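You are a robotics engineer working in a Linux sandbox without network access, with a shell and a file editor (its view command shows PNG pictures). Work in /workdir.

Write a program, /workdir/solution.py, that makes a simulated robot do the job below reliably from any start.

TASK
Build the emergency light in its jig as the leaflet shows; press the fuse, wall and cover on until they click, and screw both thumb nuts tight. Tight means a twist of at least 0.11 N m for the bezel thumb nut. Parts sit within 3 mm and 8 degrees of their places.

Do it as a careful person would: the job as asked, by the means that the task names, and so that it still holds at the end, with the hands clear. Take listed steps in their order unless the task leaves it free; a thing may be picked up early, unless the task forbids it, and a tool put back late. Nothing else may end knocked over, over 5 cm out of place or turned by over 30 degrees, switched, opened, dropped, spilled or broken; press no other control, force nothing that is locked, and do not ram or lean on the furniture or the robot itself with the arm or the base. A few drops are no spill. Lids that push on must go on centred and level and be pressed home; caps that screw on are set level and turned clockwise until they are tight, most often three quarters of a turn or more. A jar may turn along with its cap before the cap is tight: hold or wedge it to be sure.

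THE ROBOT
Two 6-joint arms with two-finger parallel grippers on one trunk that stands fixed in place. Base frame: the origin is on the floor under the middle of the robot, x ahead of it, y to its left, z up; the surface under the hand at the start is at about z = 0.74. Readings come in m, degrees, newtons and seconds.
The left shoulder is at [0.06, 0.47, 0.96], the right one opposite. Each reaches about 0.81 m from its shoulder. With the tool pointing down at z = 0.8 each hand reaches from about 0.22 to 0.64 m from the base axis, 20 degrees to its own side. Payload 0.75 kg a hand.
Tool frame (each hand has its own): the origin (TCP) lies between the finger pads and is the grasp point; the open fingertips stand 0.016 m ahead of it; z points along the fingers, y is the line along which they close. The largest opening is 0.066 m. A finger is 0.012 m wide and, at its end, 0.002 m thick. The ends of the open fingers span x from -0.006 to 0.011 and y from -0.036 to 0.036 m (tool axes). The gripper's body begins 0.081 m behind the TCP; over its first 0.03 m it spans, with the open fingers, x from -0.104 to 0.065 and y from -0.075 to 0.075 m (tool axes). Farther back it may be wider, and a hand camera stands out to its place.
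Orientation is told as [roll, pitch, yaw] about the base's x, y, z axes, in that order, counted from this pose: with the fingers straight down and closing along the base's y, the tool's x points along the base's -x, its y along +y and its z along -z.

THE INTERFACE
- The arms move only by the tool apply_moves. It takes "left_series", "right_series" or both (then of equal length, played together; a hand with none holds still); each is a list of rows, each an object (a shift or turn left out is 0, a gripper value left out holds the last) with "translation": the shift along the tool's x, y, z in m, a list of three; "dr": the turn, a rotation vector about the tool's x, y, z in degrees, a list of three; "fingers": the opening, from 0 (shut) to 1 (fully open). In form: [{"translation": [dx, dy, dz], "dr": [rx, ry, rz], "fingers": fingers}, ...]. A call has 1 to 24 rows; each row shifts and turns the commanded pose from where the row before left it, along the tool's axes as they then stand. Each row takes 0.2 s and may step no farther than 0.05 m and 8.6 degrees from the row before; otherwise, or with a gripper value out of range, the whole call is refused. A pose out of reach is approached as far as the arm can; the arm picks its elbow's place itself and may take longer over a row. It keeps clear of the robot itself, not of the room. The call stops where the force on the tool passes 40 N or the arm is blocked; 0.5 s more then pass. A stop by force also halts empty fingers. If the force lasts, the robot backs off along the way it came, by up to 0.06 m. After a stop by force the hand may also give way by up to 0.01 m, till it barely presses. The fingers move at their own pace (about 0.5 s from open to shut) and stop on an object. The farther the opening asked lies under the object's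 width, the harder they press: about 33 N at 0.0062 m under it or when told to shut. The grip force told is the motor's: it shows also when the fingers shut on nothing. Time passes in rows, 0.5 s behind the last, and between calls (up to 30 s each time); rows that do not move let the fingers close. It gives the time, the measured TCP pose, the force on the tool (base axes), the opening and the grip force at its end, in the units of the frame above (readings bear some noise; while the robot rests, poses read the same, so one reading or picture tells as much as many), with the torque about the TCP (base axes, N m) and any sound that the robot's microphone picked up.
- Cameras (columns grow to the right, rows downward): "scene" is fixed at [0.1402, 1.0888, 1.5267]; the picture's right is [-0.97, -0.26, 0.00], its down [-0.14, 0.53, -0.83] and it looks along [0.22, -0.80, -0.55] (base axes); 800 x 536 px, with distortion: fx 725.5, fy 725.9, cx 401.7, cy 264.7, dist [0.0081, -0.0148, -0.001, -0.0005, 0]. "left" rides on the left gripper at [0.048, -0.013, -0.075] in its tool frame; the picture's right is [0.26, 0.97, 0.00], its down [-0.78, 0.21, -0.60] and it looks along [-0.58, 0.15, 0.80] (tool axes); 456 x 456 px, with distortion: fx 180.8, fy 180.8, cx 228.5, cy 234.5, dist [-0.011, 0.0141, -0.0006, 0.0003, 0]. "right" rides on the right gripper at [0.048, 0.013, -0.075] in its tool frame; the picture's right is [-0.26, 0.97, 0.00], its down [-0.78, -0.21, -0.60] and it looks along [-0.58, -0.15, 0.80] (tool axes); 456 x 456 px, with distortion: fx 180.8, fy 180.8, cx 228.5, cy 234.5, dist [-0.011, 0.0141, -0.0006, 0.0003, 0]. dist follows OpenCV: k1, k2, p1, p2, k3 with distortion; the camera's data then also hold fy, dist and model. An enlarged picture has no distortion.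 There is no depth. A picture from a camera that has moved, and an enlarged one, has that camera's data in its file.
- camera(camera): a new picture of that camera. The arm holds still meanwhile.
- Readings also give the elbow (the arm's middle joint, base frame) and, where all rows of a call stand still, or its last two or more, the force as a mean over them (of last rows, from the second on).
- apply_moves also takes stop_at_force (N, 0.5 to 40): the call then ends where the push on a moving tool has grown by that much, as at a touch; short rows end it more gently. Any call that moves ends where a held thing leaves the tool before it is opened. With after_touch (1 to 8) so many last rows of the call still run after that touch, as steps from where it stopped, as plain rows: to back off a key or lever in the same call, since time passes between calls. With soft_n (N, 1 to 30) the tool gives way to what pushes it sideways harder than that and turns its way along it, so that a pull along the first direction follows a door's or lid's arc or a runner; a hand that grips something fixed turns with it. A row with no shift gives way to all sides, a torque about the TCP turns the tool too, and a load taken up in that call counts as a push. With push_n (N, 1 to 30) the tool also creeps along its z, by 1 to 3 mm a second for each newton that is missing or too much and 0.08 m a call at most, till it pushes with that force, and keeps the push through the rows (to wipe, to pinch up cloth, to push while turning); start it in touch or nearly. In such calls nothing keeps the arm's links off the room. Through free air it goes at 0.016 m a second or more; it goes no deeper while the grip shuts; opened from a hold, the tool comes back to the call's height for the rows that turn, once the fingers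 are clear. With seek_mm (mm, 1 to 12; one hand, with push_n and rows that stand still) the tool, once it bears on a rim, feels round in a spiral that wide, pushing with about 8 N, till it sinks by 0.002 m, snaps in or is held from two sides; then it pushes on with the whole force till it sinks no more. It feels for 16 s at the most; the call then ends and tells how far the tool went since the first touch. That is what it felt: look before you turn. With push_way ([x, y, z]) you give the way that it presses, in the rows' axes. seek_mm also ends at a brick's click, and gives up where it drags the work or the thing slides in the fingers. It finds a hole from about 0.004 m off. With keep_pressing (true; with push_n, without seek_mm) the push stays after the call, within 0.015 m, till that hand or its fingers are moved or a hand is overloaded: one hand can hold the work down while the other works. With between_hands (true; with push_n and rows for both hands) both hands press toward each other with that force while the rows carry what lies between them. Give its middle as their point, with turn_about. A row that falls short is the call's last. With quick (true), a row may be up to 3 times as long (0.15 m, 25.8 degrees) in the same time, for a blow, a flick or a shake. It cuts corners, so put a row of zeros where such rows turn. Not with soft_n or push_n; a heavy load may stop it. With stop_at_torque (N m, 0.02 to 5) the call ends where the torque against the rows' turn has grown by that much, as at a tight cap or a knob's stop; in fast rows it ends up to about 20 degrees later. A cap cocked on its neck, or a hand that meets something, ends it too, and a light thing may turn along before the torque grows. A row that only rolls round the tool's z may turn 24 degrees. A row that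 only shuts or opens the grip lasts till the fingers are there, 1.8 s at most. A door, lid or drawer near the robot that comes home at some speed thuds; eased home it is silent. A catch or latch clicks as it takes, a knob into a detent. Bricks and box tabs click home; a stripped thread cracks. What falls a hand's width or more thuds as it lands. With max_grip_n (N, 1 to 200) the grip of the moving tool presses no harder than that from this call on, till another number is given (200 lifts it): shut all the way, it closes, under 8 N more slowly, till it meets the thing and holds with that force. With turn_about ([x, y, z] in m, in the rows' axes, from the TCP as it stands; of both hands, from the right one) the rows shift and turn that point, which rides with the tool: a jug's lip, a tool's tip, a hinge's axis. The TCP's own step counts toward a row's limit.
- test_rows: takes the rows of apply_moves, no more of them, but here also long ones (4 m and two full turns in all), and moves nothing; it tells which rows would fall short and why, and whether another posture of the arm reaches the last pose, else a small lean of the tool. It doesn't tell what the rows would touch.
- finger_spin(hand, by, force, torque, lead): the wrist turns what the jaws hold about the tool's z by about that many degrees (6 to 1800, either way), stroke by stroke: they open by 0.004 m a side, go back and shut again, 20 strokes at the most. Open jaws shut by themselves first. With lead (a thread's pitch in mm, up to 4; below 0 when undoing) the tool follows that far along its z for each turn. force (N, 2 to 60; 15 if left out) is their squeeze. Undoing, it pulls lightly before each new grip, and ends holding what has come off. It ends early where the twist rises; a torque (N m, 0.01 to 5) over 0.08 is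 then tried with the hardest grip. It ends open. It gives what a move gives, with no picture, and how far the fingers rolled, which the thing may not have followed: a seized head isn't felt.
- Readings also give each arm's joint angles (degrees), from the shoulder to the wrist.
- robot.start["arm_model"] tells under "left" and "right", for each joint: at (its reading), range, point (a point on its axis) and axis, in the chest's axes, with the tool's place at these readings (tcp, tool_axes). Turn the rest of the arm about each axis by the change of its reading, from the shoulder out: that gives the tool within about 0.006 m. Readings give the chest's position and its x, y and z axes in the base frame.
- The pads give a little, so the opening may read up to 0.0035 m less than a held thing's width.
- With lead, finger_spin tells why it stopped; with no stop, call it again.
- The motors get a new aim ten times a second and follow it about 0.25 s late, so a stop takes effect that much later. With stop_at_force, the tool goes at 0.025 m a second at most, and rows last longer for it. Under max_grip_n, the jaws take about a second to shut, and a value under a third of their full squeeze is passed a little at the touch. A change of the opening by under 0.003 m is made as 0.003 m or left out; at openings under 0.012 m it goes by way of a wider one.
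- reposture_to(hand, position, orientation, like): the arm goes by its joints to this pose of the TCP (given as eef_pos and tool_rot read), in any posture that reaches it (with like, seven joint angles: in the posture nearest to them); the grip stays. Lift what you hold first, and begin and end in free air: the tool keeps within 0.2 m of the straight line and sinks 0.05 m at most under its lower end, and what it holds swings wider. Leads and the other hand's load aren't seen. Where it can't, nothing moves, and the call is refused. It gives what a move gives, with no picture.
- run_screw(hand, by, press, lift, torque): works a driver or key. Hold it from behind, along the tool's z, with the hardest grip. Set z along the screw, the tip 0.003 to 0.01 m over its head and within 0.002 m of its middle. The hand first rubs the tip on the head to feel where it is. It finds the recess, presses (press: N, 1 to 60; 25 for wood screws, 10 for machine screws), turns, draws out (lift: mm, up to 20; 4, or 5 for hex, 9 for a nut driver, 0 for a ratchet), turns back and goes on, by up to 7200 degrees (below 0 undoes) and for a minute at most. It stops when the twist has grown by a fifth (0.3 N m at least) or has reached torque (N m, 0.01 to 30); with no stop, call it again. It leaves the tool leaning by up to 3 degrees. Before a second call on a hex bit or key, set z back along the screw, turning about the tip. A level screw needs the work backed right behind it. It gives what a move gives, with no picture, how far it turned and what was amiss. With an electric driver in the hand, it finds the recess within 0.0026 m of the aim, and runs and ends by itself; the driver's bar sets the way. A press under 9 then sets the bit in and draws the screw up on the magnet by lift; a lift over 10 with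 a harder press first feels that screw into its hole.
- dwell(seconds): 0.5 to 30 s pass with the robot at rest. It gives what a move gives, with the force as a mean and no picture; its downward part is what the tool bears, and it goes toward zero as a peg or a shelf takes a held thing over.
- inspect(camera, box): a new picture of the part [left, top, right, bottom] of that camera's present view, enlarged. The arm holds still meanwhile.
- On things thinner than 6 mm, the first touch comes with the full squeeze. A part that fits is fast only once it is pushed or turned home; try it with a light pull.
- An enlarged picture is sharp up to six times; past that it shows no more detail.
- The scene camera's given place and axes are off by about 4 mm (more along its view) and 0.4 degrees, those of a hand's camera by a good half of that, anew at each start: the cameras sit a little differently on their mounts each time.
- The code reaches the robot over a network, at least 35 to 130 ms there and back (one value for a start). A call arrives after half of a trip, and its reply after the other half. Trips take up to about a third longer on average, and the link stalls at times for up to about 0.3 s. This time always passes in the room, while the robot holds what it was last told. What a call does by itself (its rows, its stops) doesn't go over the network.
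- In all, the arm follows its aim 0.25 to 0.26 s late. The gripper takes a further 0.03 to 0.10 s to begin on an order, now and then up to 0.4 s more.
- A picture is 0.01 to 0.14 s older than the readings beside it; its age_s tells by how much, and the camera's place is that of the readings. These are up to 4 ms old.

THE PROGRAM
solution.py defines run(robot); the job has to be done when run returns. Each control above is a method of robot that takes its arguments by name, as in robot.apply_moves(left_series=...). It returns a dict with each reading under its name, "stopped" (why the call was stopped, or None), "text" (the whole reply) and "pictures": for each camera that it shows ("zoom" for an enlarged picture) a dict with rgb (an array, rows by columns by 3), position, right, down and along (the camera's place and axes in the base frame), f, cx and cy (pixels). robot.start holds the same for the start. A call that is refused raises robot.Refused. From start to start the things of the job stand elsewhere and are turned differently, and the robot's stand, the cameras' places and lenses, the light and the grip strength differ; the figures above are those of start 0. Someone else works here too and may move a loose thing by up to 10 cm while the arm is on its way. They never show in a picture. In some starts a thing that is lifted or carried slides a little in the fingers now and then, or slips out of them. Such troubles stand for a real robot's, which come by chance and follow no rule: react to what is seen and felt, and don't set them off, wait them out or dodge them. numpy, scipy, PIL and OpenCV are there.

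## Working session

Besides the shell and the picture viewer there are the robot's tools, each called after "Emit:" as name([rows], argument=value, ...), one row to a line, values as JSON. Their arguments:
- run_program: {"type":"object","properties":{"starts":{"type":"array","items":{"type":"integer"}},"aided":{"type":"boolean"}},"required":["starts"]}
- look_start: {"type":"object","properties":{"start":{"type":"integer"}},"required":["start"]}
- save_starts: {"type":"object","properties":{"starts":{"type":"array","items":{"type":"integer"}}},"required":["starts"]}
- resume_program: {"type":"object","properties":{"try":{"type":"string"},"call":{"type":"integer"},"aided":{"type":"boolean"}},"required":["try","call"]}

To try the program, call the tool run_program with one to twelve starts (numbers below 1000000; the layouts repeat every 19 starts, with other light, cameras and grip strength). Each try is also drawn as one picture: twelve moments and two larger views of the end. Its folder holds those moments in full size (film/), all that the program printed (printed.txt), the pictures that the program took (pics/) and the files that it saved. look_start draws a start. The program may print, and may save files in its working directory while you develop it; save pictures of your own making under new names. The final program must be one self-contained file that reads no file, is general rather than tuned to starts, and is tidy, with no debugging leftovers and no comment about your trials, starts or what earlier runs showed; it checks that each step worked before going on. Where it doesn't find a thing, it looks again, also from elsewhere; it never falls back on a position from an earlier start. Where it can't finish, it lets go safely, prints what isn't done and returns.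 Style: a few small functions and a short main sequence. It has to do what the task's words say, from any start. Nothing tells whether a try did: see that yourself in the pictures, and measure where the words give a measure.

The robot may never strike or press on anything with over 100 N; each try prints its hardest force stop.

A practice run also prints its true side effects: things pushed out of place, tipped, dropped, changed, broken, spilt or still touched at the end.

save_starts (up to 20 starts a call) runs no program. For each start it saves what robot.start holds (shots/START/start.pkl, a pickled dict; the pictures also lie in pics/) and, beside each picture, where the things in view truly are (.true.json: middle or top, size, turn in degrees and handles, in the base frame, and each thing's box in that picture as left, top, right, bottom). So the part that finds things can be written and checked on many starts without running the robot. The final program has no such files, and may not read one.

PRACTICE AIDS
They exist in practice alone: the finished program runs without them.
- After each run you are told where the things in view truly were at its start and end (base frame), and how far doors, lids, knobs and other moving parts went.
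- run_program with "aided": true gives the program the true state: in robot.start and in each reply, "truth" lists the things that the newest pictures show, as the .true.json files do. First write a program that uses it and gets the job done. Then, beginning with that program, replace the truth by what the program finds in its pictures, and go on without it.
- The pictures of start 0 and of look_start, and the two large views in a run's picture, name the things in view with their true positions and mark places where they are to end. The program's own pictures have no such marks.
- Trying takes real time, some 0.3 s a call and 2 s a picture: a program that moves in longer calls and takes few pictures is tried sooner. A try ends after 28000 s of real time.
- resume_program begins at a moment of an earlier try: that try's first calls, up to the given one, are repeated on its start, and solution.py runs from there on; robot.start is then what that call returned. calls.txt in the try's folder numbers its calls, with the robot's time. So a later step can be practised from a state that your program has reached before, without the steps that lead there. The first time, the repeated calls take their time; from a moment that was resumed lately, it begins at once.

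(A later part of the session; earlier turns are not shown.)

```bash
cd /workdir; cat src/a_geom.py src/b_vision.py
```

```text
from collections import namedtuple

import cv2
import numpy as np
from scipy.spatial.transform import Rotation


# ---------------------------------------------------------------- poses (4 x 4, mm and degrees)

def pose(x=0., y=0., z=0., yaw=0., rot=None):
    T = np.eye(4)
    T[:3, :3] = Rotation.from_euler('z', yaw, degrees=True).as_matrix() if rot is None else rot
    T[:3, 3] = x, y, z
    return T


def twist(v):
    """The pose of a shift v[:3] and a rotation vector v[3:]."""
    return pose(*v[:3], rot=Rotation.from_rotvec(v[3:], degrees=True).as_matrix())


def untwist(T):
    return np.r_[T[:3, 3], Rotation.from_matrix(T[:3, :3]).as_rotvec(degrees=True)]


def moved(T, points):
    return np.asarray(points, float) @ T[:3, :3].T + T[:3, 3]


def yaw_of(T):
    return np.degrees(np.arctan2(T[1, 0], T[0, 0]))


def wrap(angle):
    return (angle + 180) % 360 - 180


def unit(v):
    return v / (np.linalg.norm(v, axis=-1, keepdims=True) + 1e-12)


inv, norm = np.linalg.inv, np.linalg.norm


# ---------------------------------------------------------------- shapes

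def rect(w, d, r=0., r_right=None):
    """A counter-clockwise outline with rounded corners."""
    if not r and not r_right:
        return np.array([[w, d], [-w, d], [-w, -d], [w, -d]]) / 2
    r_right = r if r_right is None else r_right
    points = []
    for k, (sx, sy, q) in enumerate([(1, 1, r_right), (-1, 1, r), (-1, -1, r), (1, -1, r_right)]):
        a = np.radians(90 * k + np.linspace(0, 90, 10 if q else 1))
        points.append(np.c_[sx * (w / 2 - q) + q * np.cos(a), sy * (d / 2 - q) + q * np.sin(a)])
    return np.vstack(points)


def disc(d, n=36):
    a = np.arange(n) * 2 * np.pi / n
    return np.c_[np.cos(a), np.sin(a)] * d / 2


class Shape:
    """Triangles that hide things, and edges with the normals of the faces on both sides."""

    def __init__(self, tris, edges, normals):
        self.tris, self.edges, self.normals = tris, edges, normals

    def __add__(self, other):
        return Shape(*(np.concatenate(p) for p in zip(vars(self).values(), vars(other).values())))

    def at(self, T):
        return Shape(moved(T, self.tris), moved(T, self.edges), self.normals @ T[:3, :3].T)

    def hiding_only(self):
        return Shape(self.tris, self.edges[:0], self.normals[:0])


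NOTHING = Shape(np.zeros((0, 3, 3)), np.zeros((0, 2, 3)), np.zeros((0, 2, 3)))


def loft(rings, x=0., y=0.):
    """The surface through (outline, height) rings; an outline of None closes it."""
    full = next(o for o, _ in rings if o is not None)
    V = np.array([np.c_[(0 * full + full.mean(0) if o is None else o) + (x, y), z + np.zeros(len(full))]
                  for o, z in rings])
    W = np.roll(V, -1, 1)
    N = unit(np.cross(W[1:] - V[:-1], V[1:] - W[:-1]))
    padded = np.pad(N, ((1, 1), (0, 0), (0, 0)))
    tris = np.r_[np.stack([V[:-1], W[:-1], W[1:]], 2), np.stack([V[:-1], W[1:], V[1:]], 2)]
    edges = np.r_[np.stack([V, W], 2), np.stack([W[:-1], W[1:]], 2)]
    normals = np.r_[np.stack([padded[:-1], padded[1:]], 2), np.stack([N, np.roll(N, -1, 1)], 2)]
    return Shape(tris.reshape(-1, 3, 3), edges.reshape(-1, 2, 3), normals.reshape(-1, 2, 3))


def block(outline, z0, z1, x=0., y=0.):
    return loft([(None, z0), (outline, z0), (outline, z1), (None, z1)], x, y)


def tube(outer, inner, z0, z1, x=0., y=0.):
    return loft([(outer, z0), (outer, z1), (inner, z1), (inner, z0)], x, y)


def lathe(profile, x=0., y=0.):
    return loft([(disc(d) if d else None, z) for d, z in profile], x, y)


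# ---------------------------------------------------------------- fitting shapes to pictures

class View:
    """An enlarged picture, the pose of its camera, and the fingers that stand in its way (camera axes)."""

    def __init__(self, picture, camera, fingers=NOTHING):
        self.rgb, self.camera, self.fingers = picture['rgb'], camera, fingers
        self.f, self.centre = picture['f'], np.array([picture['cx'], picture['cy']])
        self.size = np.array(self.rgb.shape[1::-1])
        self.tone = cv2.GaussianBlur(np.log(self.rgb.astype(np.float32) + 25), (0, 0), max(0.8, self.f / 800))

    def pixels(self, P):
        return P[..., :2] / np.maximum(P[..., 2:], 1) * self.f + self.centre


def grain(tone, mask=None):
    """For each pixel, a vector of up to unit length at twice the angle of the edge there."""
    gx, gy = cv2.Sobel(tone, -1, 1, 0), cv2.Sobel(tone, -1, 0, 1)
    power = (gx * gx + gy * gy).sum(2)
    power += 8 * np.median(power if mask is None else power[mask]) + 1e-6
    return np.dstack([(gx * gx - gy * gy).sum(2) / power, (2 * gx * gy).sum(2) / power])


def doubled(normal):
    return np.stack([normal[..., 0] ** 2 - normal[..., 1] ** 2, 2 * normal[..., 0] * normal[..., 1]], -1).astype(np.float32)


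def hidden(P, tris):
    """Which points (camera axes) lie behind the triangles."""
    a, b, c = tris.transpose(1, 0, 2)
    volume = np.einsum('ij,ij->i', a, np.cross(b, c))
    front = volume < -1e-6
    dual = np.stack([np.cross(b, c), np.cross(c, a), np.cross(a, b)])[:, front] / volume[front, None]
    u, v, w = dual.astype(np.float32) @ P.T.astype(np.float32)
    return ((u >= 0) & (v >= 0) & (w >= 0) & (u + v + w > 1 + 0.5 / norm(P, axis=1))).any(0)


def edge_points(view, shape, T, others=NOTHING, most=700):
    """Points on the edges that the camera sees of the shape at T (camera axes), with their directions."""
    seen = shape.at(T)
    facing = np.einsum('ijk,ik->ij', seen.normals, seen.edges.mean(1)) < 0
    sharp = np.einsum('ij,ij->i', seen.normals[:, 0], seen.normals[:, 1]) < 0.9
    keep = (facing[:, 0] != facing[:, 1]) | (sharp & facing.any(1))
    keep = np.flatnonzero(keep & (seen.edges[..., 2].min(1) > 5))
    length = norm(np.diff(view.pixels(seen.edges[keep]), axis=1)[:, 0], axis=1)
    ends = np.cumsum(length)
    marks = np.arange(2, length.sum(), max(4, length.sum() / 6000))
    k = np.searchsorted(ends, marks)
    edges = shape.edges[keep[k]]
    way = edges[:, 1] - edges[:, 0]
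    P = edges[:, 1] - way * ((ends[k] - marks) / length[k])[:, None]
    uv = view.pixels(moved(T, P))
    k = np.flatnonzero(((uv > 4) & (uv < view.size - 5)).all(1))
    k = k[::1 + len(k) // (3 * most)]
    k = k[~hidden(moved(T, P[k]), np.r_[seen.tris, others.tris, view.fingers.tris])]
    return P[k], unit(way[k])


def project_edges(view, T, P, way):
    uv = view.pixels(moved(T, P))
    along = unit(view.pixels(moved(T, P + 0.1 * way)) - uv)
    return uv, np.c_[-along[:, 1], along[:, 0]]


def edge_candidates(view, uv, normal, reach):
    """Offsets along each normal at which the picture has an edge, and how clear that edge is (0 to 1)."""
    steps = np.arange(-reach - 2, reach + 3.)
    across = uv[:, None] + normal[:, None] * steps[:, None]
    along = np.c_[normal[:, 1], -normal[:, 0]][:, None]
    profile = sum(cv2.remap(view.tone, (across + s * along).astype(np.float32), None, cv2.INTER_LINEAR,
                            borderMode=cv2.BORDER_REPLICATE) for s in (-3, -1.5, 0, 1.5, 3)) / 5
    slope = norm(profile[:, 2:] - profile[:, :-2], axis=2)
    before, here, after = slope[:, :-2], slope[:, 1:-1], slope[:, 2:]
    peak = (here > before) & (here >= after)
    offset = steps[2:-2] + peak * 0.5 * (before - after) / np.minimum(before - 2 * here + after, -1e-9)
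    floor = np.maximum(3 * np.percentile(slope, 25), 0.15 * slope.max(1, keepdims=True))
    return offset, peak * here ** 3 / (here ** 3 + floor ** 3 + 1e-12)


def edge_jacobian(view, T, P, normal):
    """How far each edge point moves along its normal with a twist of the shape about its origin."""
    Q = moved(T, P)
    g = np.c_[normal, -(normal * Q[:, :2]).sum(1) / Q[:, 2]] * view.f / Q[:, 2:] @ T[:3, :3]
    return np.c_[g, np.radians(np.cross(P, g))]


def spread(shift, turn):
    """The covariance of a twist, from the deviations along and about the three axes."""
    return np.diag(np.r_[np.broadcast_to(shift, 3), np.broadcast_to(turn, 3)] ** 2.)


def likely_twists(view, T, P, way, cov, blur, count):
    """The twists, drawn from cov, that bring the most edge points onto edges of the picture."""
    field = cv2.GaussianBlur(grain(view.tone), (0, 0), blur)
    P, way = P[::1 + len(P) // 120], way[::1 + len(P) // 120]
    wanted, rng = doubled(project_edges(view, T, P, way)[1]), np.random.default_rng(0)
    root = np.linalg.cholesky(cov)

    def score(x):
        Q = P @ Rotation.from_rotvec(x[:, 3:], degrees=True).as_matrix().transpose(0, 2, 1) + x[:, None, :3]
        found = cv2.remap(field, view.pixels(moved(T, Q)).astype(np.float32), None, cv2.INTER_LINEAR)
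        return (found * wanted).sum(2).mean(1)

    draws = np.r_[np.zeros((1, 6)), rng.normal(0, 1.1, (2500, 6))]
    marks, best = score(draws @ root.T) * np.exp(-(draws ** 2).sum(1) / 100), []
    for _ in range(count):
        top = draws[marks.argmax()]
        marks[norm((draws - top) @ root.T @ edge_jacobian(view, T, P, project_edges(view, T, P, way)[1]).T, axis=1)
              < 2 * blur * np.sqrt(len(P))] = -1
        for step in (0.4, 0.2):
            near = np.r_[[top], top + rng.normal(0, step, (200, 6))]
            top = near[score(near @ root.T).argmax()]
        best.append(root @ top)
    return best


def settle_edges(view, T, P, way, cov, x, widths):
    """Draws the edge points onto the picture's edges. Gives the twist, its weight and the share of edges met."""
    prior = inv(cov)
    for width in widths:
        here = T @ twist(x)
        uv, normal = project_edges(view, here, P, way)
        offset, clear = edge_candidates(view, uv, normal, int(3 * width + 2))
        J, step = edge_jacobian(view, here, P, normal), np.zeros(6)
        for _ in range(5):
            miss = offset - (J @ step)[:, None]
            met = clear * np.exp(-(miss / width) ** 2 / 2)
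            w = met / (met.sum(1, keepdims=True) + 0.2) / (width ** 2 * max(5, len(P) / 60))
            weight = (J.T * w.sum(1)) @ J
            step += np.linalg.solve(weight + prior, J.T @ (w * miss).sum(1) - prior @ (x + step))
        x = untwist(twist(x) @ twist(step))
    return x, weight, met.max(1).mean()


Fit = namedtuple('Fit', 'pose weight match points')


def fit(view, shape, T, cov, others=NOTHING, tries=3):
    """The pose of a shape that is thought to be at T, give or take cov."""
    to_camera = inv(view.camera)
    seen, others = to_camera @ T, others.at(to_camera)
    P, way = edge_points(view, shape, seen, others)
    if len(P) < 25:
        return Fit(T, np.zeros((6, 6)), 0., 0)
    J = edge_jacobian(view, seen, P, project_edges(view, seen, P, way)[1])
    doubt = np.sqrt(((J @ cov) * J).sum(1).mean())
    finest = max(0.9, 0.3 * view.f / moved(seen, P)[:, 2].mean())
    blur = max(doubt / 7, finest)
    guesses = likely_twists(view, seen, P, way, cov, blur, tries) if doubt > 2 * finest else [np.zeros(6)]
    trials = [settle_edges(view, seen, P, way, cov, x, np.geomspace(1.5 * blur, finest, 4)) for x in guesses]
    x = max(trials, key=lambda t: t[2] - t[0] @ np.linalg.solve(cov, t[0]) / 300)[0]
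    P, way = edge_points(view, shape, seen @ twist(x), others)
    if len(P) < 25:
        return Fit(T, np.zeros((6, 6)), 0., 0)
    x, weight, match = settle_edges(view, seen, P, way, cov, x, [1.5 * finest, finest, finest])
    return Fit(T @ twist(x), weight, match, len(P))


# ---------------------------------------------------------------- searching the bench

TABLE = 740.
BENCH = np.array([[220., -580.], [780., 480.]])


class Survey:
    """The edges in some views, laid out as seen from above."""

    def __init__(self, views, area=BENCH):
        self.views, self.area, self.sheets = views, area, [self.flatten(view) for view in views]

    @staticmethod
    def flatten(view, cell=0.6):
        eye = view.camera[:3, 3]
        rays = np.c_[(rect(*view.size) + view.size / 2 - view.centre) / view.f, np.ones(4)] @ view.camera[:3, :3].T
        corners = eye[:2] + rays[:, :2] * (eye[2] - TABLE) / np.maximum(-rays[:, 2:], 0.7)
        low = corners.min(0)
        size = tuple(((corners.max(0) - low) / cell).astype(int))
        K = np.array([[view.f, 0, view.centre[0]], [0, view.f, view.centre[1]], [0, 0, 1]])
        warp = K @ (inv(view.camera) @ pose(*low, TABLE))[:3, [0, 1, 3]] * [cell, cell, 1]
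        free = np.zeros(view.rgb.shape[:2], np.uint8)
        free[3:-3, 3:-3] = 1
        for tri in view.fingers.tris[view.fingers.tris[..., 2].min(1) > 2]:
            cv2.fillConvexPoly(free, view.pixels(tri).astype(np.int32), 0)
        tone, free = (cv2.warpPerspective(a, warp, size, flags=cv2.WARP_INVERSE_MAP | cv2.INTER_LINEAR)
                      for a in (view.tone, cv2.erode(free, np.ones((7, 7)))))
        return np.dstack([grain(tone, free > 0), np.ones_like(free)]) * free[..., None], low, cell, eye

    def layer(self, z, cell):
        """The mean edge directions at height z; rows run along y, columns along x."""
        total = 0
        for sheet, low, fine, eye in self.sheets:
            gain = (eye[2] - TABLE) / (eye[2] - z)
            warp = np.c_[np.eye(2) * gain, eye[:2] + (self.area[0] - eye[:2]) * gain - low] / fine
            total = total + cv2.warpAffine(sheet, warp, tuple(np.ptp(self.area, axis=0).astype(int)),
                                           flags=cv2.WARP_INVERSE_MAP | cv2.INTER_LINEAR)
        mean = cv2.GaussianBlur(total[..., :2] / np.maximum(total[..., 2:], 1), (0, 0), 0.6 * cell)
        return np.ascontiguousarray(mean[::cell, ::cell])

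    def search(self, shape, yaws, cell, count=6):
        """The poses on the bench at which the shape's level edges are met best."""
        above = View({'rgb': np.zeros((456, 456, 3)), 'f': 300, 'cx': 228, 'cy': 228}, pose(0, 0, 400, rot=DOWN))
        P, way = edge_points(above, shape, inv(above.camera))
        level = np.flatnonzero(abs(way[:, 2]) < 0.1)
        level = level[np.linspace(0, len(level) - 1, 70).astype(int)]
        heights = 2 + 2 * np.round(P[level, 2] / 2)
        pad = int(norm(P[:, :2], axis=1).max() / cell) + 2
        layers = {z: np.pad(self.layer(TABLE + z, cell), ((pad, pad), (pad, pad), (0, 0))) for z in set(heights)}
        rows, columns = np.array(layers[heights[0]].shape[:2]) - 2 * pad
        best, turn = np.full((rows, columns), -1, np.float32), np.zeros((rows, columns))
        for yaw in yaws:
            spots = np.round(moved(pose(yaw=yaw), P[level])[:, :2] / cell).astype(int) + pad
            total = np.zeros((rows, columns, 2), np.float32)
            for (i, j), z, wanted in zip(spots, heights, -doubled(moved(pose(yaw=yaw), way[level]))):
                total += cv2.multiply(layers[z][j:j + rows, i:i + columns], (*wanted.tolist(), 0, 0))
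            total = total.sum(2) / len(level)
            turn[total > best] = yaw
            best = np.maximum(best, total)
        found = []
        for _ in range(count):
            j, i = np.unravel_index(best.argmax(), best.shape)
            found.append((best[j, i], pose(*(self.area[0] + (i * cell, j * cell)), TABLE + 2, turn[j, i])))
            cv2.circle(best, (int(i), int(j)), max(pad // 2, 12 // cell), -1, -1)
        return found
```

```bash
cd /workdir; cat src/c_parts.py src/d_chain.py
```

```text
# ---------------------------------------------------------------- the parts (origin in the middle of the foot)

FACING_FRONT = twist([0, 0, 0, 90, 0, 0])


def body(grown=0.):
    return rect(138 + 2 * grown, 77 + 2 * grown, 30 + grown, 19.8 + grown)


def pocket(w, d, z0, z1, x=0., y=0., wall=2., lead=1.):
    """A socket with a lead-in; round where d is None."""
    ring = (lambda g: disc(w + 2 * g)) if d is None else (lambda g: rect(w + 2 * g, d + 2 * g))
    return loft([(ring(wall), z0), (ring(wall), z1), (ring(lead), z1), (ring(0), z1 - lead), (ring(0), z0)], x, y)


def nest(w, d, h):
    return tube(disc(w + 2.4), disc(w), 0, h) if d is None else tube(rect(w + 2.4, d + 2.4), rect(w, d), 0, h)


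def both_ends(make, x):
    return make(-x) + make(x)


def jig_shape():
    rim = loft([(body(5.8), 12), (body(5.8), 17.3), (body(1.8), 17.3), (body(0.4), 15.9), (body(0.4), 12)])
    return block(rect(174, 110.6, 7.5), 1.7, 12) + rim + block(rect(70, 8.7), 12, 12.1, 0, -50.7)


def chassis_shape():
    lip = loft([(body(-3.9), 6), (body(-3.9), 9.3), (body(-5.1), 10.5), (body(-5.4), 10.5), (body(-5.4), 6)])
    tower = tube(rect(40.4, 36, 17.99, 0), rect(34, 29.6, 14.79, 0), 6, 30, -28.15)
    return (block(body(), 0, 6) + lip + tower
            + pocket(14.7, 8.7, 6, 16.1, -22.9, 25.5) + pocket(14.7, 8.7, 6, 16.1, -22.9, -25.5)
            + pocket(28.6, 28.6, 6, 15.1, 11.05, 14.05) + pocket(34.7, 6.6, 6, 14, 12.05, -18.95)
            + pocket(16.65, None, 6, 15.1, 48.1, 14.05) + pocket(13.6, 11.6, 6, 15, 50.1, -14.95))


def wall_shape():
    def path(g):
        o, w, d = body(g), 69 + g, 38.5 + g
        notch = np.array([-14.01, -14, 14, 14.01])
        return np.vstack([o[:30], np.c_[28 + notch, [-d] * 4], o[30:], np.c_[[w] * 4, notch]])
    top = np.full(48, 55.5)
    top[[31, 32, 45, 46]] = 21.7
    return loft([(path(0), 0), (path(0), top), (path(-3.4), top), (path(-3.4), 0)])


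def cover_shape():
    post = [(11.5, 6), (11.5, 66.6), (4.8, 66.6), (4.8, 82), (2.8, 83), (0, 83)]
    rim = loft([(rect(90, 50.2), 6), (rect(90, 50.2), 19.6), (rect(86.6, 46.6), 19.6), (rect(84.7, 44.7), 18.6),
                (rect(84.7, 44.7), 15.8), (None, 15.8)])
    return block(body(-3.9), 0, 4) + block(body(), 4, 6) + rim + both_ends(lambda x: lathe(post, x), 56)


def contact_shape():
    hook = block(rect(8, 2), 14, 26, 0, -14).hiding_only()
    return block(rect(13.7, 7.8), 0, 38) + block(rect(8, 9), 25.6, 26, 0, -8.5) + hook


def relay_shape():
    pins = [(-8, 0, 0.8, 6.3), (0, 0, 0.8, 6.3), (8.5, 0, 6.3, 0.8), (0, 8.4, 6.3, 0.8), (0, -8.4, 6.3, 0.8)]
    return sum((block(rect(w, d), 25, 37, x, y).hiding_only() for x, y, w, d in pins), block(rect(27.9, 27.2), 0, 24.8))


def board_shape():
    can = [(5.6, 0.3), (5.6, 6.2), (0, 6.2)]
    return (block(rect(34, 5.9), 0, 8) + block(rect(34, 1.6), 8, 26, 0, 0.5) + block(rect(10.5, 5.5), 12.2, 22.3, -8.4, -3)
            + (lathe(can, 4, 20.9) + lathe(can, 11.5, 20.9)).at(FACING_FRONT))


def panel_shape(z, face, back):
    insert = lathe([(face, 3.7), (face, 5.9), (0, 5.9)], 0, z) + lathe([(0, -12.1), (back, -12.1), (back, -3.7)], 0, z)
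    return (block(rect(27.4, 3.1), 0, 34) + block(rect(33.9, 1.6), 0, 29, 0, 2.9) + block(rect(33.9, 1.6), 0, 29, 0, -2.9)
            + insert.at(FACING_FRONT))


def sink_shape():
    return block(rect(84, 44), 0, 16) + both_ends(lambda x: pocket(24.7, None, 16, 20, x, wall=1.05), 20.5)


def lens_shape():
    """Clear: it hides nothing, and its bosses show through."""
    solid = block(rect(84, 43.7), 5, 13.4) + both_ends(lambda x: lathe([(32, 0), (0, 0)], x), 20.5)
    return Shape(solid.tris[:0], solid.edges, solid.normals)


def bezel_shape():
    def ear(x):
        return block(rect(19, 19.8), 8.2, 11.8, np.sign(x) * 55.5) + lathe([(6.2, 11.81), (0, 11.81)], x)
    return loft([(rect(91.8, 51.8), 0), (rect(91.8, 51.8), 12), (rect(76, 36), 12), (rect(76, 36), 8)]) + both_ends(ear, 56)


SHAPES = {
    'jig': jig_shape(), 'chassis': chassis_shape(), 'wall': wall_shape(), 'cover': cover_shape(),
    'contact': contact_shape(), 'relay': relay_shape(), 'board': board_shape(),
    'fuse': block(rect(12.8, 10.7), 0, 22.3) + block(rect(12.8, 10.7), 22.3, 23.8),
    'capacitor': lathe([(0, 0), (16, 0), (16, 25.2), (14.4, 26), (12.1, 26), (12.1, 26.05), (0, 26.05)]),
    'switch': panel_shape(17.4, 22.7, 18.1), 'socket': panel_shape(15.2, 14.1, 9.3),
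    'sink': sink_shape(), 'lens': lens_shape(), 'bezel': bezel_shape(),
    'led': lathe([(0, 0), (24, 0), (24, 14), (23, 14.5), (15.7, 14.5), (15.7, 16), (0, 16)]),
    'cup': lathe([(35.2, 0), (37.1, 13.7), (39.1, 24), (35.5, 24), (30.6, 14), (29.7, 0)]),
    'nut': lathe([(0, 0), (8.9, 0), (8.9, 8.1), (17.8, 8.1), (17.8, 18.9), (15.6, 20), (5.6, 20), (5.6, 8)]),
}


# ---------------------------------------------------------------- the arms

DOWN = np.diag([-1., 1., -1.])
WRIST, REACH = 199.7, 598.


def tool(x, y, z, yaw=0., lean=0.):
    """A tool pose; a positive lean tips the fingers away from the hand's camera."""
    return pose(x, y, z, rot=Rotation.from_euler('yz', [-lean, yaw], degrees=True).as_matrix() @ DOWN)


class Chain:
    """An arm's kinematics, from its model."""

    def __init__(self, model, chest):
        used = [k for k, axis in enumerate(model['axis']) if any(axis)]
        self.used, self.at = used, np.array(model['at'])[used]
        self.axes, self.points = unit(np.array(model['axis'])[used]), (np.array(model['point'])[used] + chest) * 1000
        self.limits = np.array(model['range'])[used]
        axes = Rotation.from_matrix(np.transpose(model['tool_axes'])).as_matrix()
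        self.tcp = pose(*(np.add(model['tcp'], chest) * 1000), rot=axes)
        self.shoulder = self.points[1]

    def forward(self, q):
        """The tool's pose, and its twist (tool axes) for a degree of each joint."""
        T, axes, points = np.eye(4), [], []
        for R, axis, point in zip(Rotation.from_rotvec(self.axes * (q - self.at)[:, None], degrees=True).as_matrix(),
                                  self.axes, self.points):
            axes.append(T[:3, :3] @ axis)
            points.append(moved(T, point))
            T = T @ pose(*(point - R @ point), rot=R)
        T = T @ self.tcp
        return T, np.c_[np.radians(np.cross(axes, T[:3, 3] - points)) @ T[:3, :3], axes @ T[:3, :3]].T

    def inverse(self, goal, q):
        for _ in range(30):
            T, J = self.forward(q)
            step = np.linalg.solve(J.T @ J + 1e-4 * np.eye(6), J.T @ untwist(inv(T) @ goal))
            q = q + step * min(1, 20 / (abs(step).max() + 1e-9))
            if abs(step).max() < 1e-3:
                break
        return q

    def stretch(self, T):
        return norm(moved(T, [0, 0, -WRIST]) - self.shoulder)


PINCH = pose(3.3, 0, 16)


def finger_shape(gap):
    """Both fingers (tool axes); only the edges that run to the tips are fitted."""
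    def finger(side):
        def ring(x0, x1, inner, outer):
            y0, y1 = sorted([side * (gap / 2 + inner), side * (gap / 2 + outer)])
            return np.array([[x1, y1], [x0, y1], [x0, y0], [x1, y0]])
        waist = ring(-19.4, 17.7, 4.9, 24)
        end = loft([(waist, -34), (ring(-1.8, 8.4, 0.1, 0.2), np.array([16, 15.2, 15.2, 16]))])
        long = end.edges[..., 2].max(1) > 0
        root = loft([(None, -85), (ring(-20, 24, 7, 32), -85), (ring(-26, 27, 7, 30), -61), (ring(-24, 30, 6, 29), -52),
                     (ring(-22, 28, 5.5, 28), -43), (waist, -34)])
        return Shape(end.tris, end.edges[long], end.normals[long]) + root.hiding_only()
    return finger(1) + finger(-1)


def calibrate(arms):
    """Sets each arm's reading errors and camera mount so that all their sightings of the jig agree; gives the jig."""
    def errors(x):
        jig, out = pose(x[0], x[1], TABLE, x[2]), []
        for arm, own in zip(arms, x[3:].reshape(-1, 12)):
            mount = arm.told_mount @ twist(own[6:])
            out += [untwist(inv(arm.chain.forward(q + own[:6])[0] @ mount @ seen.pose) @ jig) for q, seen in arm.sightings]
            out += [untwist(inv(mount @ seen.pose)) for seen in arm.finger_fits]
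        return np.array(out)

    q, seen = arms[0].sightings[0]
    first = arms[0].chain.forward(q)[0] @ arms[0].told_mount @ seen.pose
    x = np.r_[first[:2, 3], yaw_of(first), np.zeros(12 * len(arms))]
    prior = np.r_[0, 0, 0, np.tile([2, 1, 1, 4, 2, 4, 2, 2, 4, 0.3, 0.3, 0.3], len(arms)) ** -2.]
    weights = np.array([inv(inv(seen.weight + 1e-3 * np.eye(6)) + spread(0.25, 0.1))
                        for arm in arms for seen in [s for _, s in arm.sightings] + arm.finger_fits])
    for sweep in range(8):
        e = errors(x)
        if sweep < 3:
            J = np.stack([(errors(x + 1e-3 * d) - e) / 1e-3 for d in np.eye(len(x))], 2)
        misfit = np.einsum('ki,kij,kj->k', e, weights, e) * (sweep > 1)
        w = weights / (1 + misfit / max(15, 2 * np.median(misfit)))[:, None, None]
        x -= np.linalg.solve(np.diag(prior) + np.einsum('kia,kij,kjb->ab', J, w, J),
                             prior * x + np.einsum('kia,kij,kj->a', J, w, e))
    for arm, own in zip(arms, x[3:].reshape(-1, 12)):
        arm.offsets, arm.mount = own[:6], arm.told_mount @ twist(own[6:])
    calibrate.misfit = misfit  #DEV
    return pose(x[0], x[1], TABLE, x[2])
```

```bash
cd /workdir; cat dev/harness.py dev/exp2.py dev/lib.py dev/t2.py dev/t3.py
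```

```text
# ================================================================ DEV HARNESS
import pickle, time, signal, traceback, sys, os
np.set_printoptions(precision=2, suppress=True, linewidth=190)


class Timeout(BaseException):
    pass


def _alarm(*a):
    raise Timeout()


class Spy:
    def __init__(s, robot, n=0):
        s.r, s.n, s.start, s.Refused, s.t0, s.truth, s.clock, s.last = robot, n, robot.start, robot.Refused, time.time(), {}, 0, robot.start

    def __getattr__(s, name):
        if name.startswith('__'):
        f = getattr(s.r, name)

        def call(**k):
            if time.time() - s.t0 > LIMIT:
                raise Timeout()
            s.n += 1
            r = f(**k)
            s.clock = r.get('clock', s.clock)
            s.last = r
            return r
        return call


def run(robot):
    try:
        signal.signal(signal.SIGALRM, _alarm)
        signal.alarm(LIMIT + 60)
    except Exception as e:
        print('no alarm', e)
    spy = Spy(robot)
    try:
        dev_run(spy)
    except Timeout:
        print('WATCHDOG')
        traceback.print_exc(file=sys.stdout)
    except Exception:
        traceback.print_exc(file=sys.stdout)
    try:
        signal.alarm(0)
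    except Exception:
        pass
    print('END calls', spy.n, 'clock', spy.clock, 'real', round(time.time() - spy.t0), 'cpu', round(time.process_time()))
LIMIT=420
def readpose(r,h): return pose(*np.multiply(r[h+'_eef_pos'],1000),rot=Rotation.from_euler('xyz',r[h+'_tool_rot'],degrees=True).as_matrix()@DOWN)
class A_:
    def __init__(s,robot,h):
        s.robot=robot;s.h=h;s.ch=Chain(robot.start['arm_model'][h],robot.start['chest position']);s.upd(robot.start);s.aim=s.q.copy();s.sg=-1 if h=='left' else 1
    def upd(s,r):
        s.r=r;s.read=readpose(r,s.h);s.qj=np.array(r[s.h+'_joint angles'])[s.ch.used];s.q=s.ch.inverse(s.read,s.qj)
    def rows(s,qs):
        rows=[];T=s.ch.forward(s.aim)[0]
        for q in qs:
            N=s.ch.forward(q)[0];v=untwist(inv(T)@N);T=N;rows.append({'translation':(v[:3]/1000).tolist(),'dr':v[3:].tolist()})
        s.aim=qs[-1];return rows
    def ik(s,T,yaw):
        az=np.degrees(np.arctan2(T[1,3]-s.ch.shoulder[1],T[0,3]-s.ch.shoulder[0]))
        return s.ch.inverse(T,np.array([s.sg*az,30,80,0,70,s.sg*(az-yaw)]))
    def go(s,T,yaw,g=None):
        q1=s.ik(T,yaw);q0=s.aim
        for n in range(2,80):
            w=np.r_[.5,np.ones(n-2),.5,.15];t=np.cumsum(w)/w.sum();qs=[q0+(q1-q0)*a for a in t]
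            Ts=[s.ch.forward(q)[0] for q in [q0]+qs];v=np.array([untwist(inv(a)@b) for a,b in zip(Ts,Ts[1:])])
            if norm(v[:,:3],axis=1).max()<47 and norm(v[:,3:],axis=1).max()<8.4: break
        rows=s.rows(qs)
        if g is not None: rows[0]['fingers']=g
        for i in range(0,len(rows),24):
            r=s.robot.apply_moves(**{s.h+'_series':rows[i:i+24]});s.upd(r)
            if 'reach' in r['text'] or r['stopped']: print(r['text'][:300]);s.aim=s.q.copy();break
    def view(s,p,dist,dyaw=0,lean=0):
        az=np.degrees(np.arctan2(p[1]-s.ch.shoulder[1],p[0]-s.ch.shoulder[0]));yaw=az+dyaw
        for extra in range(0,60,2):
            R=Rotation.from_rotvec(extra*np.array([np.sin(np.radians(az)),-np.cos(np.radians(az)),0]),degrees=True).as_matrix()@tool(0,0,0,yaw,lean)[:3,:3]
            T=pose(*(p-R@[48,13*s.sg,dist-75]),rot=R)
            if s.ch.stretch(T)<575: s.go(T,yaw);return True
    def shot(s,box): return s.robot.inspect(camera=s.h,box=box)['pictures']['zoom']
def dev_run(robot):
    A={h:A_(robot,h) for h in('left','right')};out=[];tr={}
    for t in robot.start['truth']: tr[(t['name'],tuple(t['centre']))]=t
    ch=[t for t in tr.values() if t['name']=='light chassis'][0]['centre'];jig=np.array([ch[0]*1e3+130,ch[1]*1e3-325,752])
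    A['right'].go(tool(300,-400,980),0)
    for h,a in A.items():
        a.view(np.array([470,-30,750.]),330);out.append((h,'over',a.shot([88,0,368,280]),a.r))
        for dist,dy,lean in[(260,0,0),(200,70,0),(220,-70,0),(170,0,30),(300,0,-10),(190,130,0)]:
            if a.view(jig,dist,dy,lean): out.append((h,'jig',a.shot([108,0,348,240]),a.r))
        for g in(.25,1):
            a.upd(robot.apply_moves(**{h+'_series':[{'fingers':g}]}));out.append((h,'finger',a.shot([128,130,328,330]),a.r))
        for y,xs in[(60,(320,470,620)),(270,(620,470,320))]:
            for x in xs:
                a.view(np.array([x,-a.sg*y-30,750.]),280)
                for box in([48,10,238,200],[218,10,408,200]): out.append((h,'survey',a.shot(box),a.r))
                for t in robot.last.get('truth',[]): tr[(t['name'],tuple(t['centre']))]=t
        a.go(tool(300,-a.sg*400,980),0)
    log=[]
    if abs(jig[1]+325-ch[1]*1e3)<1 and HYST:
        for r,z in((560,830),(380,860)):
            for h,a in A.items(): a.go(tool(60+r*.96,-a.sg*(470-r*.28),z+30,a.sg*16,10),a.sg*16)
            band=np.array([.3,.9,.5,.3,.3,.3]);q0={h:a.aim.copy() for h,a in A.items()}
            for k in list(range(1,7))+list(range(5,-7,-1))+list(range(-5,5)):
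                r_=robot.apply_moves(**{h+'_series':a.rows([q0[h]+band*k*.4]) for h,a in A.items()})
                for h,a in A.items(): a.upd(r_);log.append((h,r,k,a.aim,a.q,a.qj,r_[h+'_ft_force']))
        print(r_['text']);print(r_.keys())
    pickle.dump((out,robot.start,list(tr.values()),log),open('data.pkl','wb'))
HYST=True
import sys,glob,pickle,json,time
for f in ['a_geom','b_vision','c_parts','d_chain']: exec(open(f'/workdir/src/{f}.py').read())
from PIL import Image
np.set_printoptions(precision=2,suppress=True,linewidth=170)
def cam_of(c):
    R=np.c_[c['right'],c['down'],c['along']];u,_,vt=np.linalg.svd(R)
    return pose(*(np.array(c['position'])*1000),rot=u@vt)
def overlay(view,items,scale=1,gamma=0.7,crop=None,size=None):
    im=(255*(view.rgb/255.)**gamma).astype(np.uint8)
    pts=[]
    for it in items:
        shape,T=it[:2];others=it[2] if len(it)>2 else NOTHING
        P,w=edge_points(view,shape,T,others,most=3000);pts.append(view.pixels(moved(T,P)))
    o=np.zeros(2)
    if crop:
        lo,hi=pts[0].min(0),pts[0].max(0);c=(lo+hi)/2;h=max(hi-lo)/2*crop
        o=c-h;scale=size/(2*h)
        im=cv2.warpAffine(im,np.array([[scale,0,-o[0]*scale],[0,scale,-o[1]*scale]]),(size,size),flags=cv2.INTER_CUBIC)
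    elif scale!=1: im=cv2.warpAffine(im,np.array([[scale,0,0],[0,scale,0.]]),tuple((view.size*scale).astype(int)),flags=cv2.INTER_CUBIC)
    im=np.ascontiguousarray(im)
    for uv,col in zip(pts,[(255,0,255),(255,255,0),(0,255,255),(255,128,0)]*5):
        for u in (uv-o)*scale: cv2.circle(im,(int(u[0]*16),int(u[1]*16)),12,col,-1,cv2.LINE_AA,4)
    return im
def grid(ims,cols,out='/tmp/a.png'):
    ims=list(ims)
    while len(ims)%cols: ims.append(ims[0]*0)
    Image.fromarray(np.vstack([np.hstack(ims[i:i+cols]) for i in range(0,len(ims),cols)])).save(out)
def shift_search(view,shape,T,reach,others=NOTHING):
    P,w=edge_points(view,shape,T,others);uv,n=project_edges(view,T,P,w)
    gx=cv2.Sobel(view.tone,-1,1,0)/4;gy=cv2.Sobel(view.tone,-1,0,1)/4
    a=(gx*gx-gy*gy).sum(2);b=(2*gx*gy).sum(2);m=(gx*gx+gy*gy).sum(2);m=m+8*np.median(m)
    G=cv2.GaussianBlur(np.dstack([a/m,b/m]),(0,0),1.5)
    G=np.pad(G,((reach,reach),(reach,reach),(0,0)));S=0
    for (u,v),(nx,ny) in zip(np.round(uv).astype(int),n):
        S=S+G[v:v+2*reach+1,u:u+2*reach+1]@np.float32([nx*nx-ny*ny,2*nx*ny])
    j,i=np.unravel_index(S.argmax(),S.shape);d=np.array([i,j])-reach
    c=moved(T,P).mean(0);c2=c+np.r_[d*c[2]/view.f,0]
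    ax=np.cross(unit(c),unit(c2))
    return twist(np.r_[0,0,0,np.degrees(ax)])@T,S.max()/len(P)
def ortho(view,T,origin,ex,ey,w,h,ppm):
    """picture of the plane through origin (part frame), w x h mm"""
    X,Y=np.meshgrid(np.arange(-w/2,w/2,1/ppm),np.arange(h/2,-h/2,-1/ppm))
    P=np.array(origin)+X[...,None]*np.array(ex)+Y[...,None]*np.array(ey)
    im=cv2.remap((255*(view.rgb/255.)**0.7).astype(np.uint8),view.pixels(moved(T,P)).astype(np.float32),None,cv2.INTER_CUBIC)
    ov=im.copy();st=10 if w>70 else 5
    for x in range(-int(w/2/st)*st,int(w/2)+1,st):
        u=int((x+w/2)*ppm);cv2.line(ov,(u,0),(u,im.shape[0]),(0,0,255),1);cv2.putText(im,str(x),(u+2,10),0,0.35,(0,0,0))
    for y in range(-int(h/2/st)*st,int(h/2)+1,st):
        v=int((h/2-y)*ppm);cv2.line(ov,(0,v),(im.shape[1],v),(0,0,255),1);cv2.putText(im,str(y),(0,v-2),0,0.35,(0,0,0))
    return cv2.addWeighted(im,0.7,ov,0.3,0)
def scatter(x,y,c=None,title='',w=260,h=220):
    im=np.full((h,w,3),255,np.uint8);x,y=np.array(x,float),np.array(y,float)
    lo=np.array([x.min(),y.min()]);hi=np.array([x.max(),y.max()])+1e-9;f=lambda p:(int(10+(p[0]-lo[0])/(hi[0]-lo[0])*(w-20)),int(h-10-(p[1]-lo[1])/(hi[1]-lo[1])*(h-40)))
    cv2.line(im,f((0,lo[1])),f((0,hi[1])),(200,200,200));cv2.line(im,f((lo[0],0)),f((hi[0],0)),(200,200,200))
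    col=cv2.applyColorMap(np.uint8(255-255*(np.array(c)-min(c))/(np.ptp(c)+1e-9)),cv2.COLORMAP_JET)[:,0] if c is not None else np.zeros((len(x),3))
    for p,k in zip(zip(x,y),col): cv2.circle(im,f(p),2,[int(a) for a in k],-1)
    cv2.putText(im,title,(2,10),0,.38,(0,0,0));cv2.putText(im,'x %.2f..%.2f y %.2f..%.2f'%(lo[0],hi[0],lo[1],hi[1]),(2,24),0,.38,(0,0,0));im[:,-1]=0;im[-1]=0
    return im
exec(open('/workdir/dev/lib.py').read())
from types import SimpleNamespace as NS
def readpose(r,h): return pose(*np.multiply(r[h+'_eef_pos'],1000),rot=Rotation.from_euler('xyz',r[h+'_tool_rot'],degrees=True).as_matrix()@DOWN)
for s in map(int,sys.argv[1].split(',')):
    out,start,tr,log=pickle.load(open(f'/workdir/runs/007_start{s}/data.pkl','rb'));A={}
    def mk(o):
        a=A[o[0]];h=o[0];q=a.chain.inverse(cam_of(o[2])@inv(a.told_mount),np.array(o[3][h+'_joint angles'])[a.chain.used])
        return q,View(o[2],a.chain.forward(q+a.offsets)[0]@a.mount,finger_shape(o[3][h+'_finger_gap']*1e3).at(inv(a.mount)))
    for h in('left','right'):
        told=inv(readpose(start,h))@cam_of(start['pictures'][h])
        a=A[h]=NS(chain=Chain(start['arm_model'][h],start['chest position']),told_mount=told,mount=told,offsets=np.zeros(6),sightings=[],finger_fits=[])
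        O=[o for o in out if o[0]==h]
        a.finger_fits=[fit(View(o[2],np.eye(4)),finger_shape(o[3][h+'_finger_gap']*1e3),inv(told),spread(2.5,.3)) for o in O if o[1]=='finger']
        q,v=mk(O[0]);cands=Survey([v]).search(SHAPES['jig'],range(0,360,4),4,3)
        fs=[fit(v,SHAPES['jig'],T@pose(yaw=b),spread([5,5,12],4)) for _,T in cands[:2] for b in(0,180)];print('  ',np.array([c[0] for c in cands]),np.array([f.match for f in fs]))
        f=max(fs,key=lambda f:f.match);a.sightings=[(q,f._replace(pose=inv(v.camera)@f.pose))];M=[]
        for k,o in enumerate([o for o in O if o[1]=='jig']):
            jig=calibrate([a]);q,v=mk(o)
            f=fit(v,SHAPES['jig'],jig,spread(4,1.5));a.sightings.append((q,f._replace(pose=inv(v.camera)@f.pose)));M.append(f.match)
    jig=calibrate(list(A.values()))
    for h,a in A.items(): print(s,h,'off',a.offsets,'mount',untwist(inv(a.told_mount)@a.mount))
    print('  jig',jig[:2,3],'%.1f'%yaw_of(jig),'mis',calibrate.misfit.round().astype(int))
    pickle.dump(([(o[2],mk(o)[1].camera,mk(o)[1].fingers) for o in out if o[1] in('survey',)],jig,tr),open(f'/tmp/sv{s}.pkl','wb'))
exec(open('/workdir/dev/lib.py').read())
NAMES={'chassis':'light chassis','wall':'housing wall','cover':'lamp cover','sink':'heat sink','lens':'lamp lens','bezel':'lens bezel','cup':'reflector cup','led':'led module','contact':'battery contact','relay':'relay','board':'board','capacitor':'capacitor','fuse':'fuse','switch':'switch','socket':'socket','nut':'nut'}
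PERIOD=dict(chassis=360,wall=360,cover=180,sink=180,lens=180,bezel=180,cup=1,led=1,contact=360,relay=90,board=360,capacitor=1,fuse=180,switch=360,socket=360,nut=1)
for s in map(int,sys.argv[1].split(',')):
    P,jig,tr=pickle.load(open(f'/tmp/sv{s}.pkl','rb'));V=[View(*p) for p in P];t0=time.time();S=Survey(V);print(s,'flatten',time.time()-t0)
    L=S.layer(744,1);im=np.uint8(np.clip(norm(L,axis=2)*400,0,255)).T[::-1,::-1];Image.fromarray(im).save('/tmp/b.png')
    for k in(sys.argv[2].split(',') if len(sys.argv)>2 else NAMES):
        t0=time.time();sh=SHAPES[k];r=norm(sh.tris[...,:2],axis=2).max();cell=3 if r>60 else 2 if r>30 else 1
        cell=max(cell,2 if PERIOD[k]>1 else 1);yaws=np.arange(0,PERIOD[k],np.clip(np.degrees(1.5*cell/r),3,12))
        C=S.search(sh,yaws,cell,5);t1=time.time();txt=[]
        tt=[np.array(t['centre'][:2])*1e3 for t in tr if NAMES[k] in t['name']]
        for sc,T in C:
            v=max(V,key=lambda v:(len(edge_points(v,sh,inv(v.camera)@T,most=60)[0])>20)*(300-norm(v.pixels(moved(inv(v.camera)@T,[0,0,10]))-228)) if norm(v.camera[:2,3]-T[:2,3])<250 else -1e3)
            f=fit(v,sh,T,spread([1.5,1.5,2],[.4,.4,max(.01,3*(PERIOD[k]>1))]),tries=2);ok=any(norm(t-T[:2,3])<9 for t in tt)
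            txt.append(('*' if ok else '')+'%.2f/%.2f'%(sc,f.match)+('(z%.1f y%d)'%(f.pose[2,3],yaw_of(f.pose)) if ok else '(%d,%d)'%tuple(T[:2,3])))
        print(' ',k,' '.join(txt),'t %.1f %.1f'%(t1-t0,time.time()-t1),flush=True)
```

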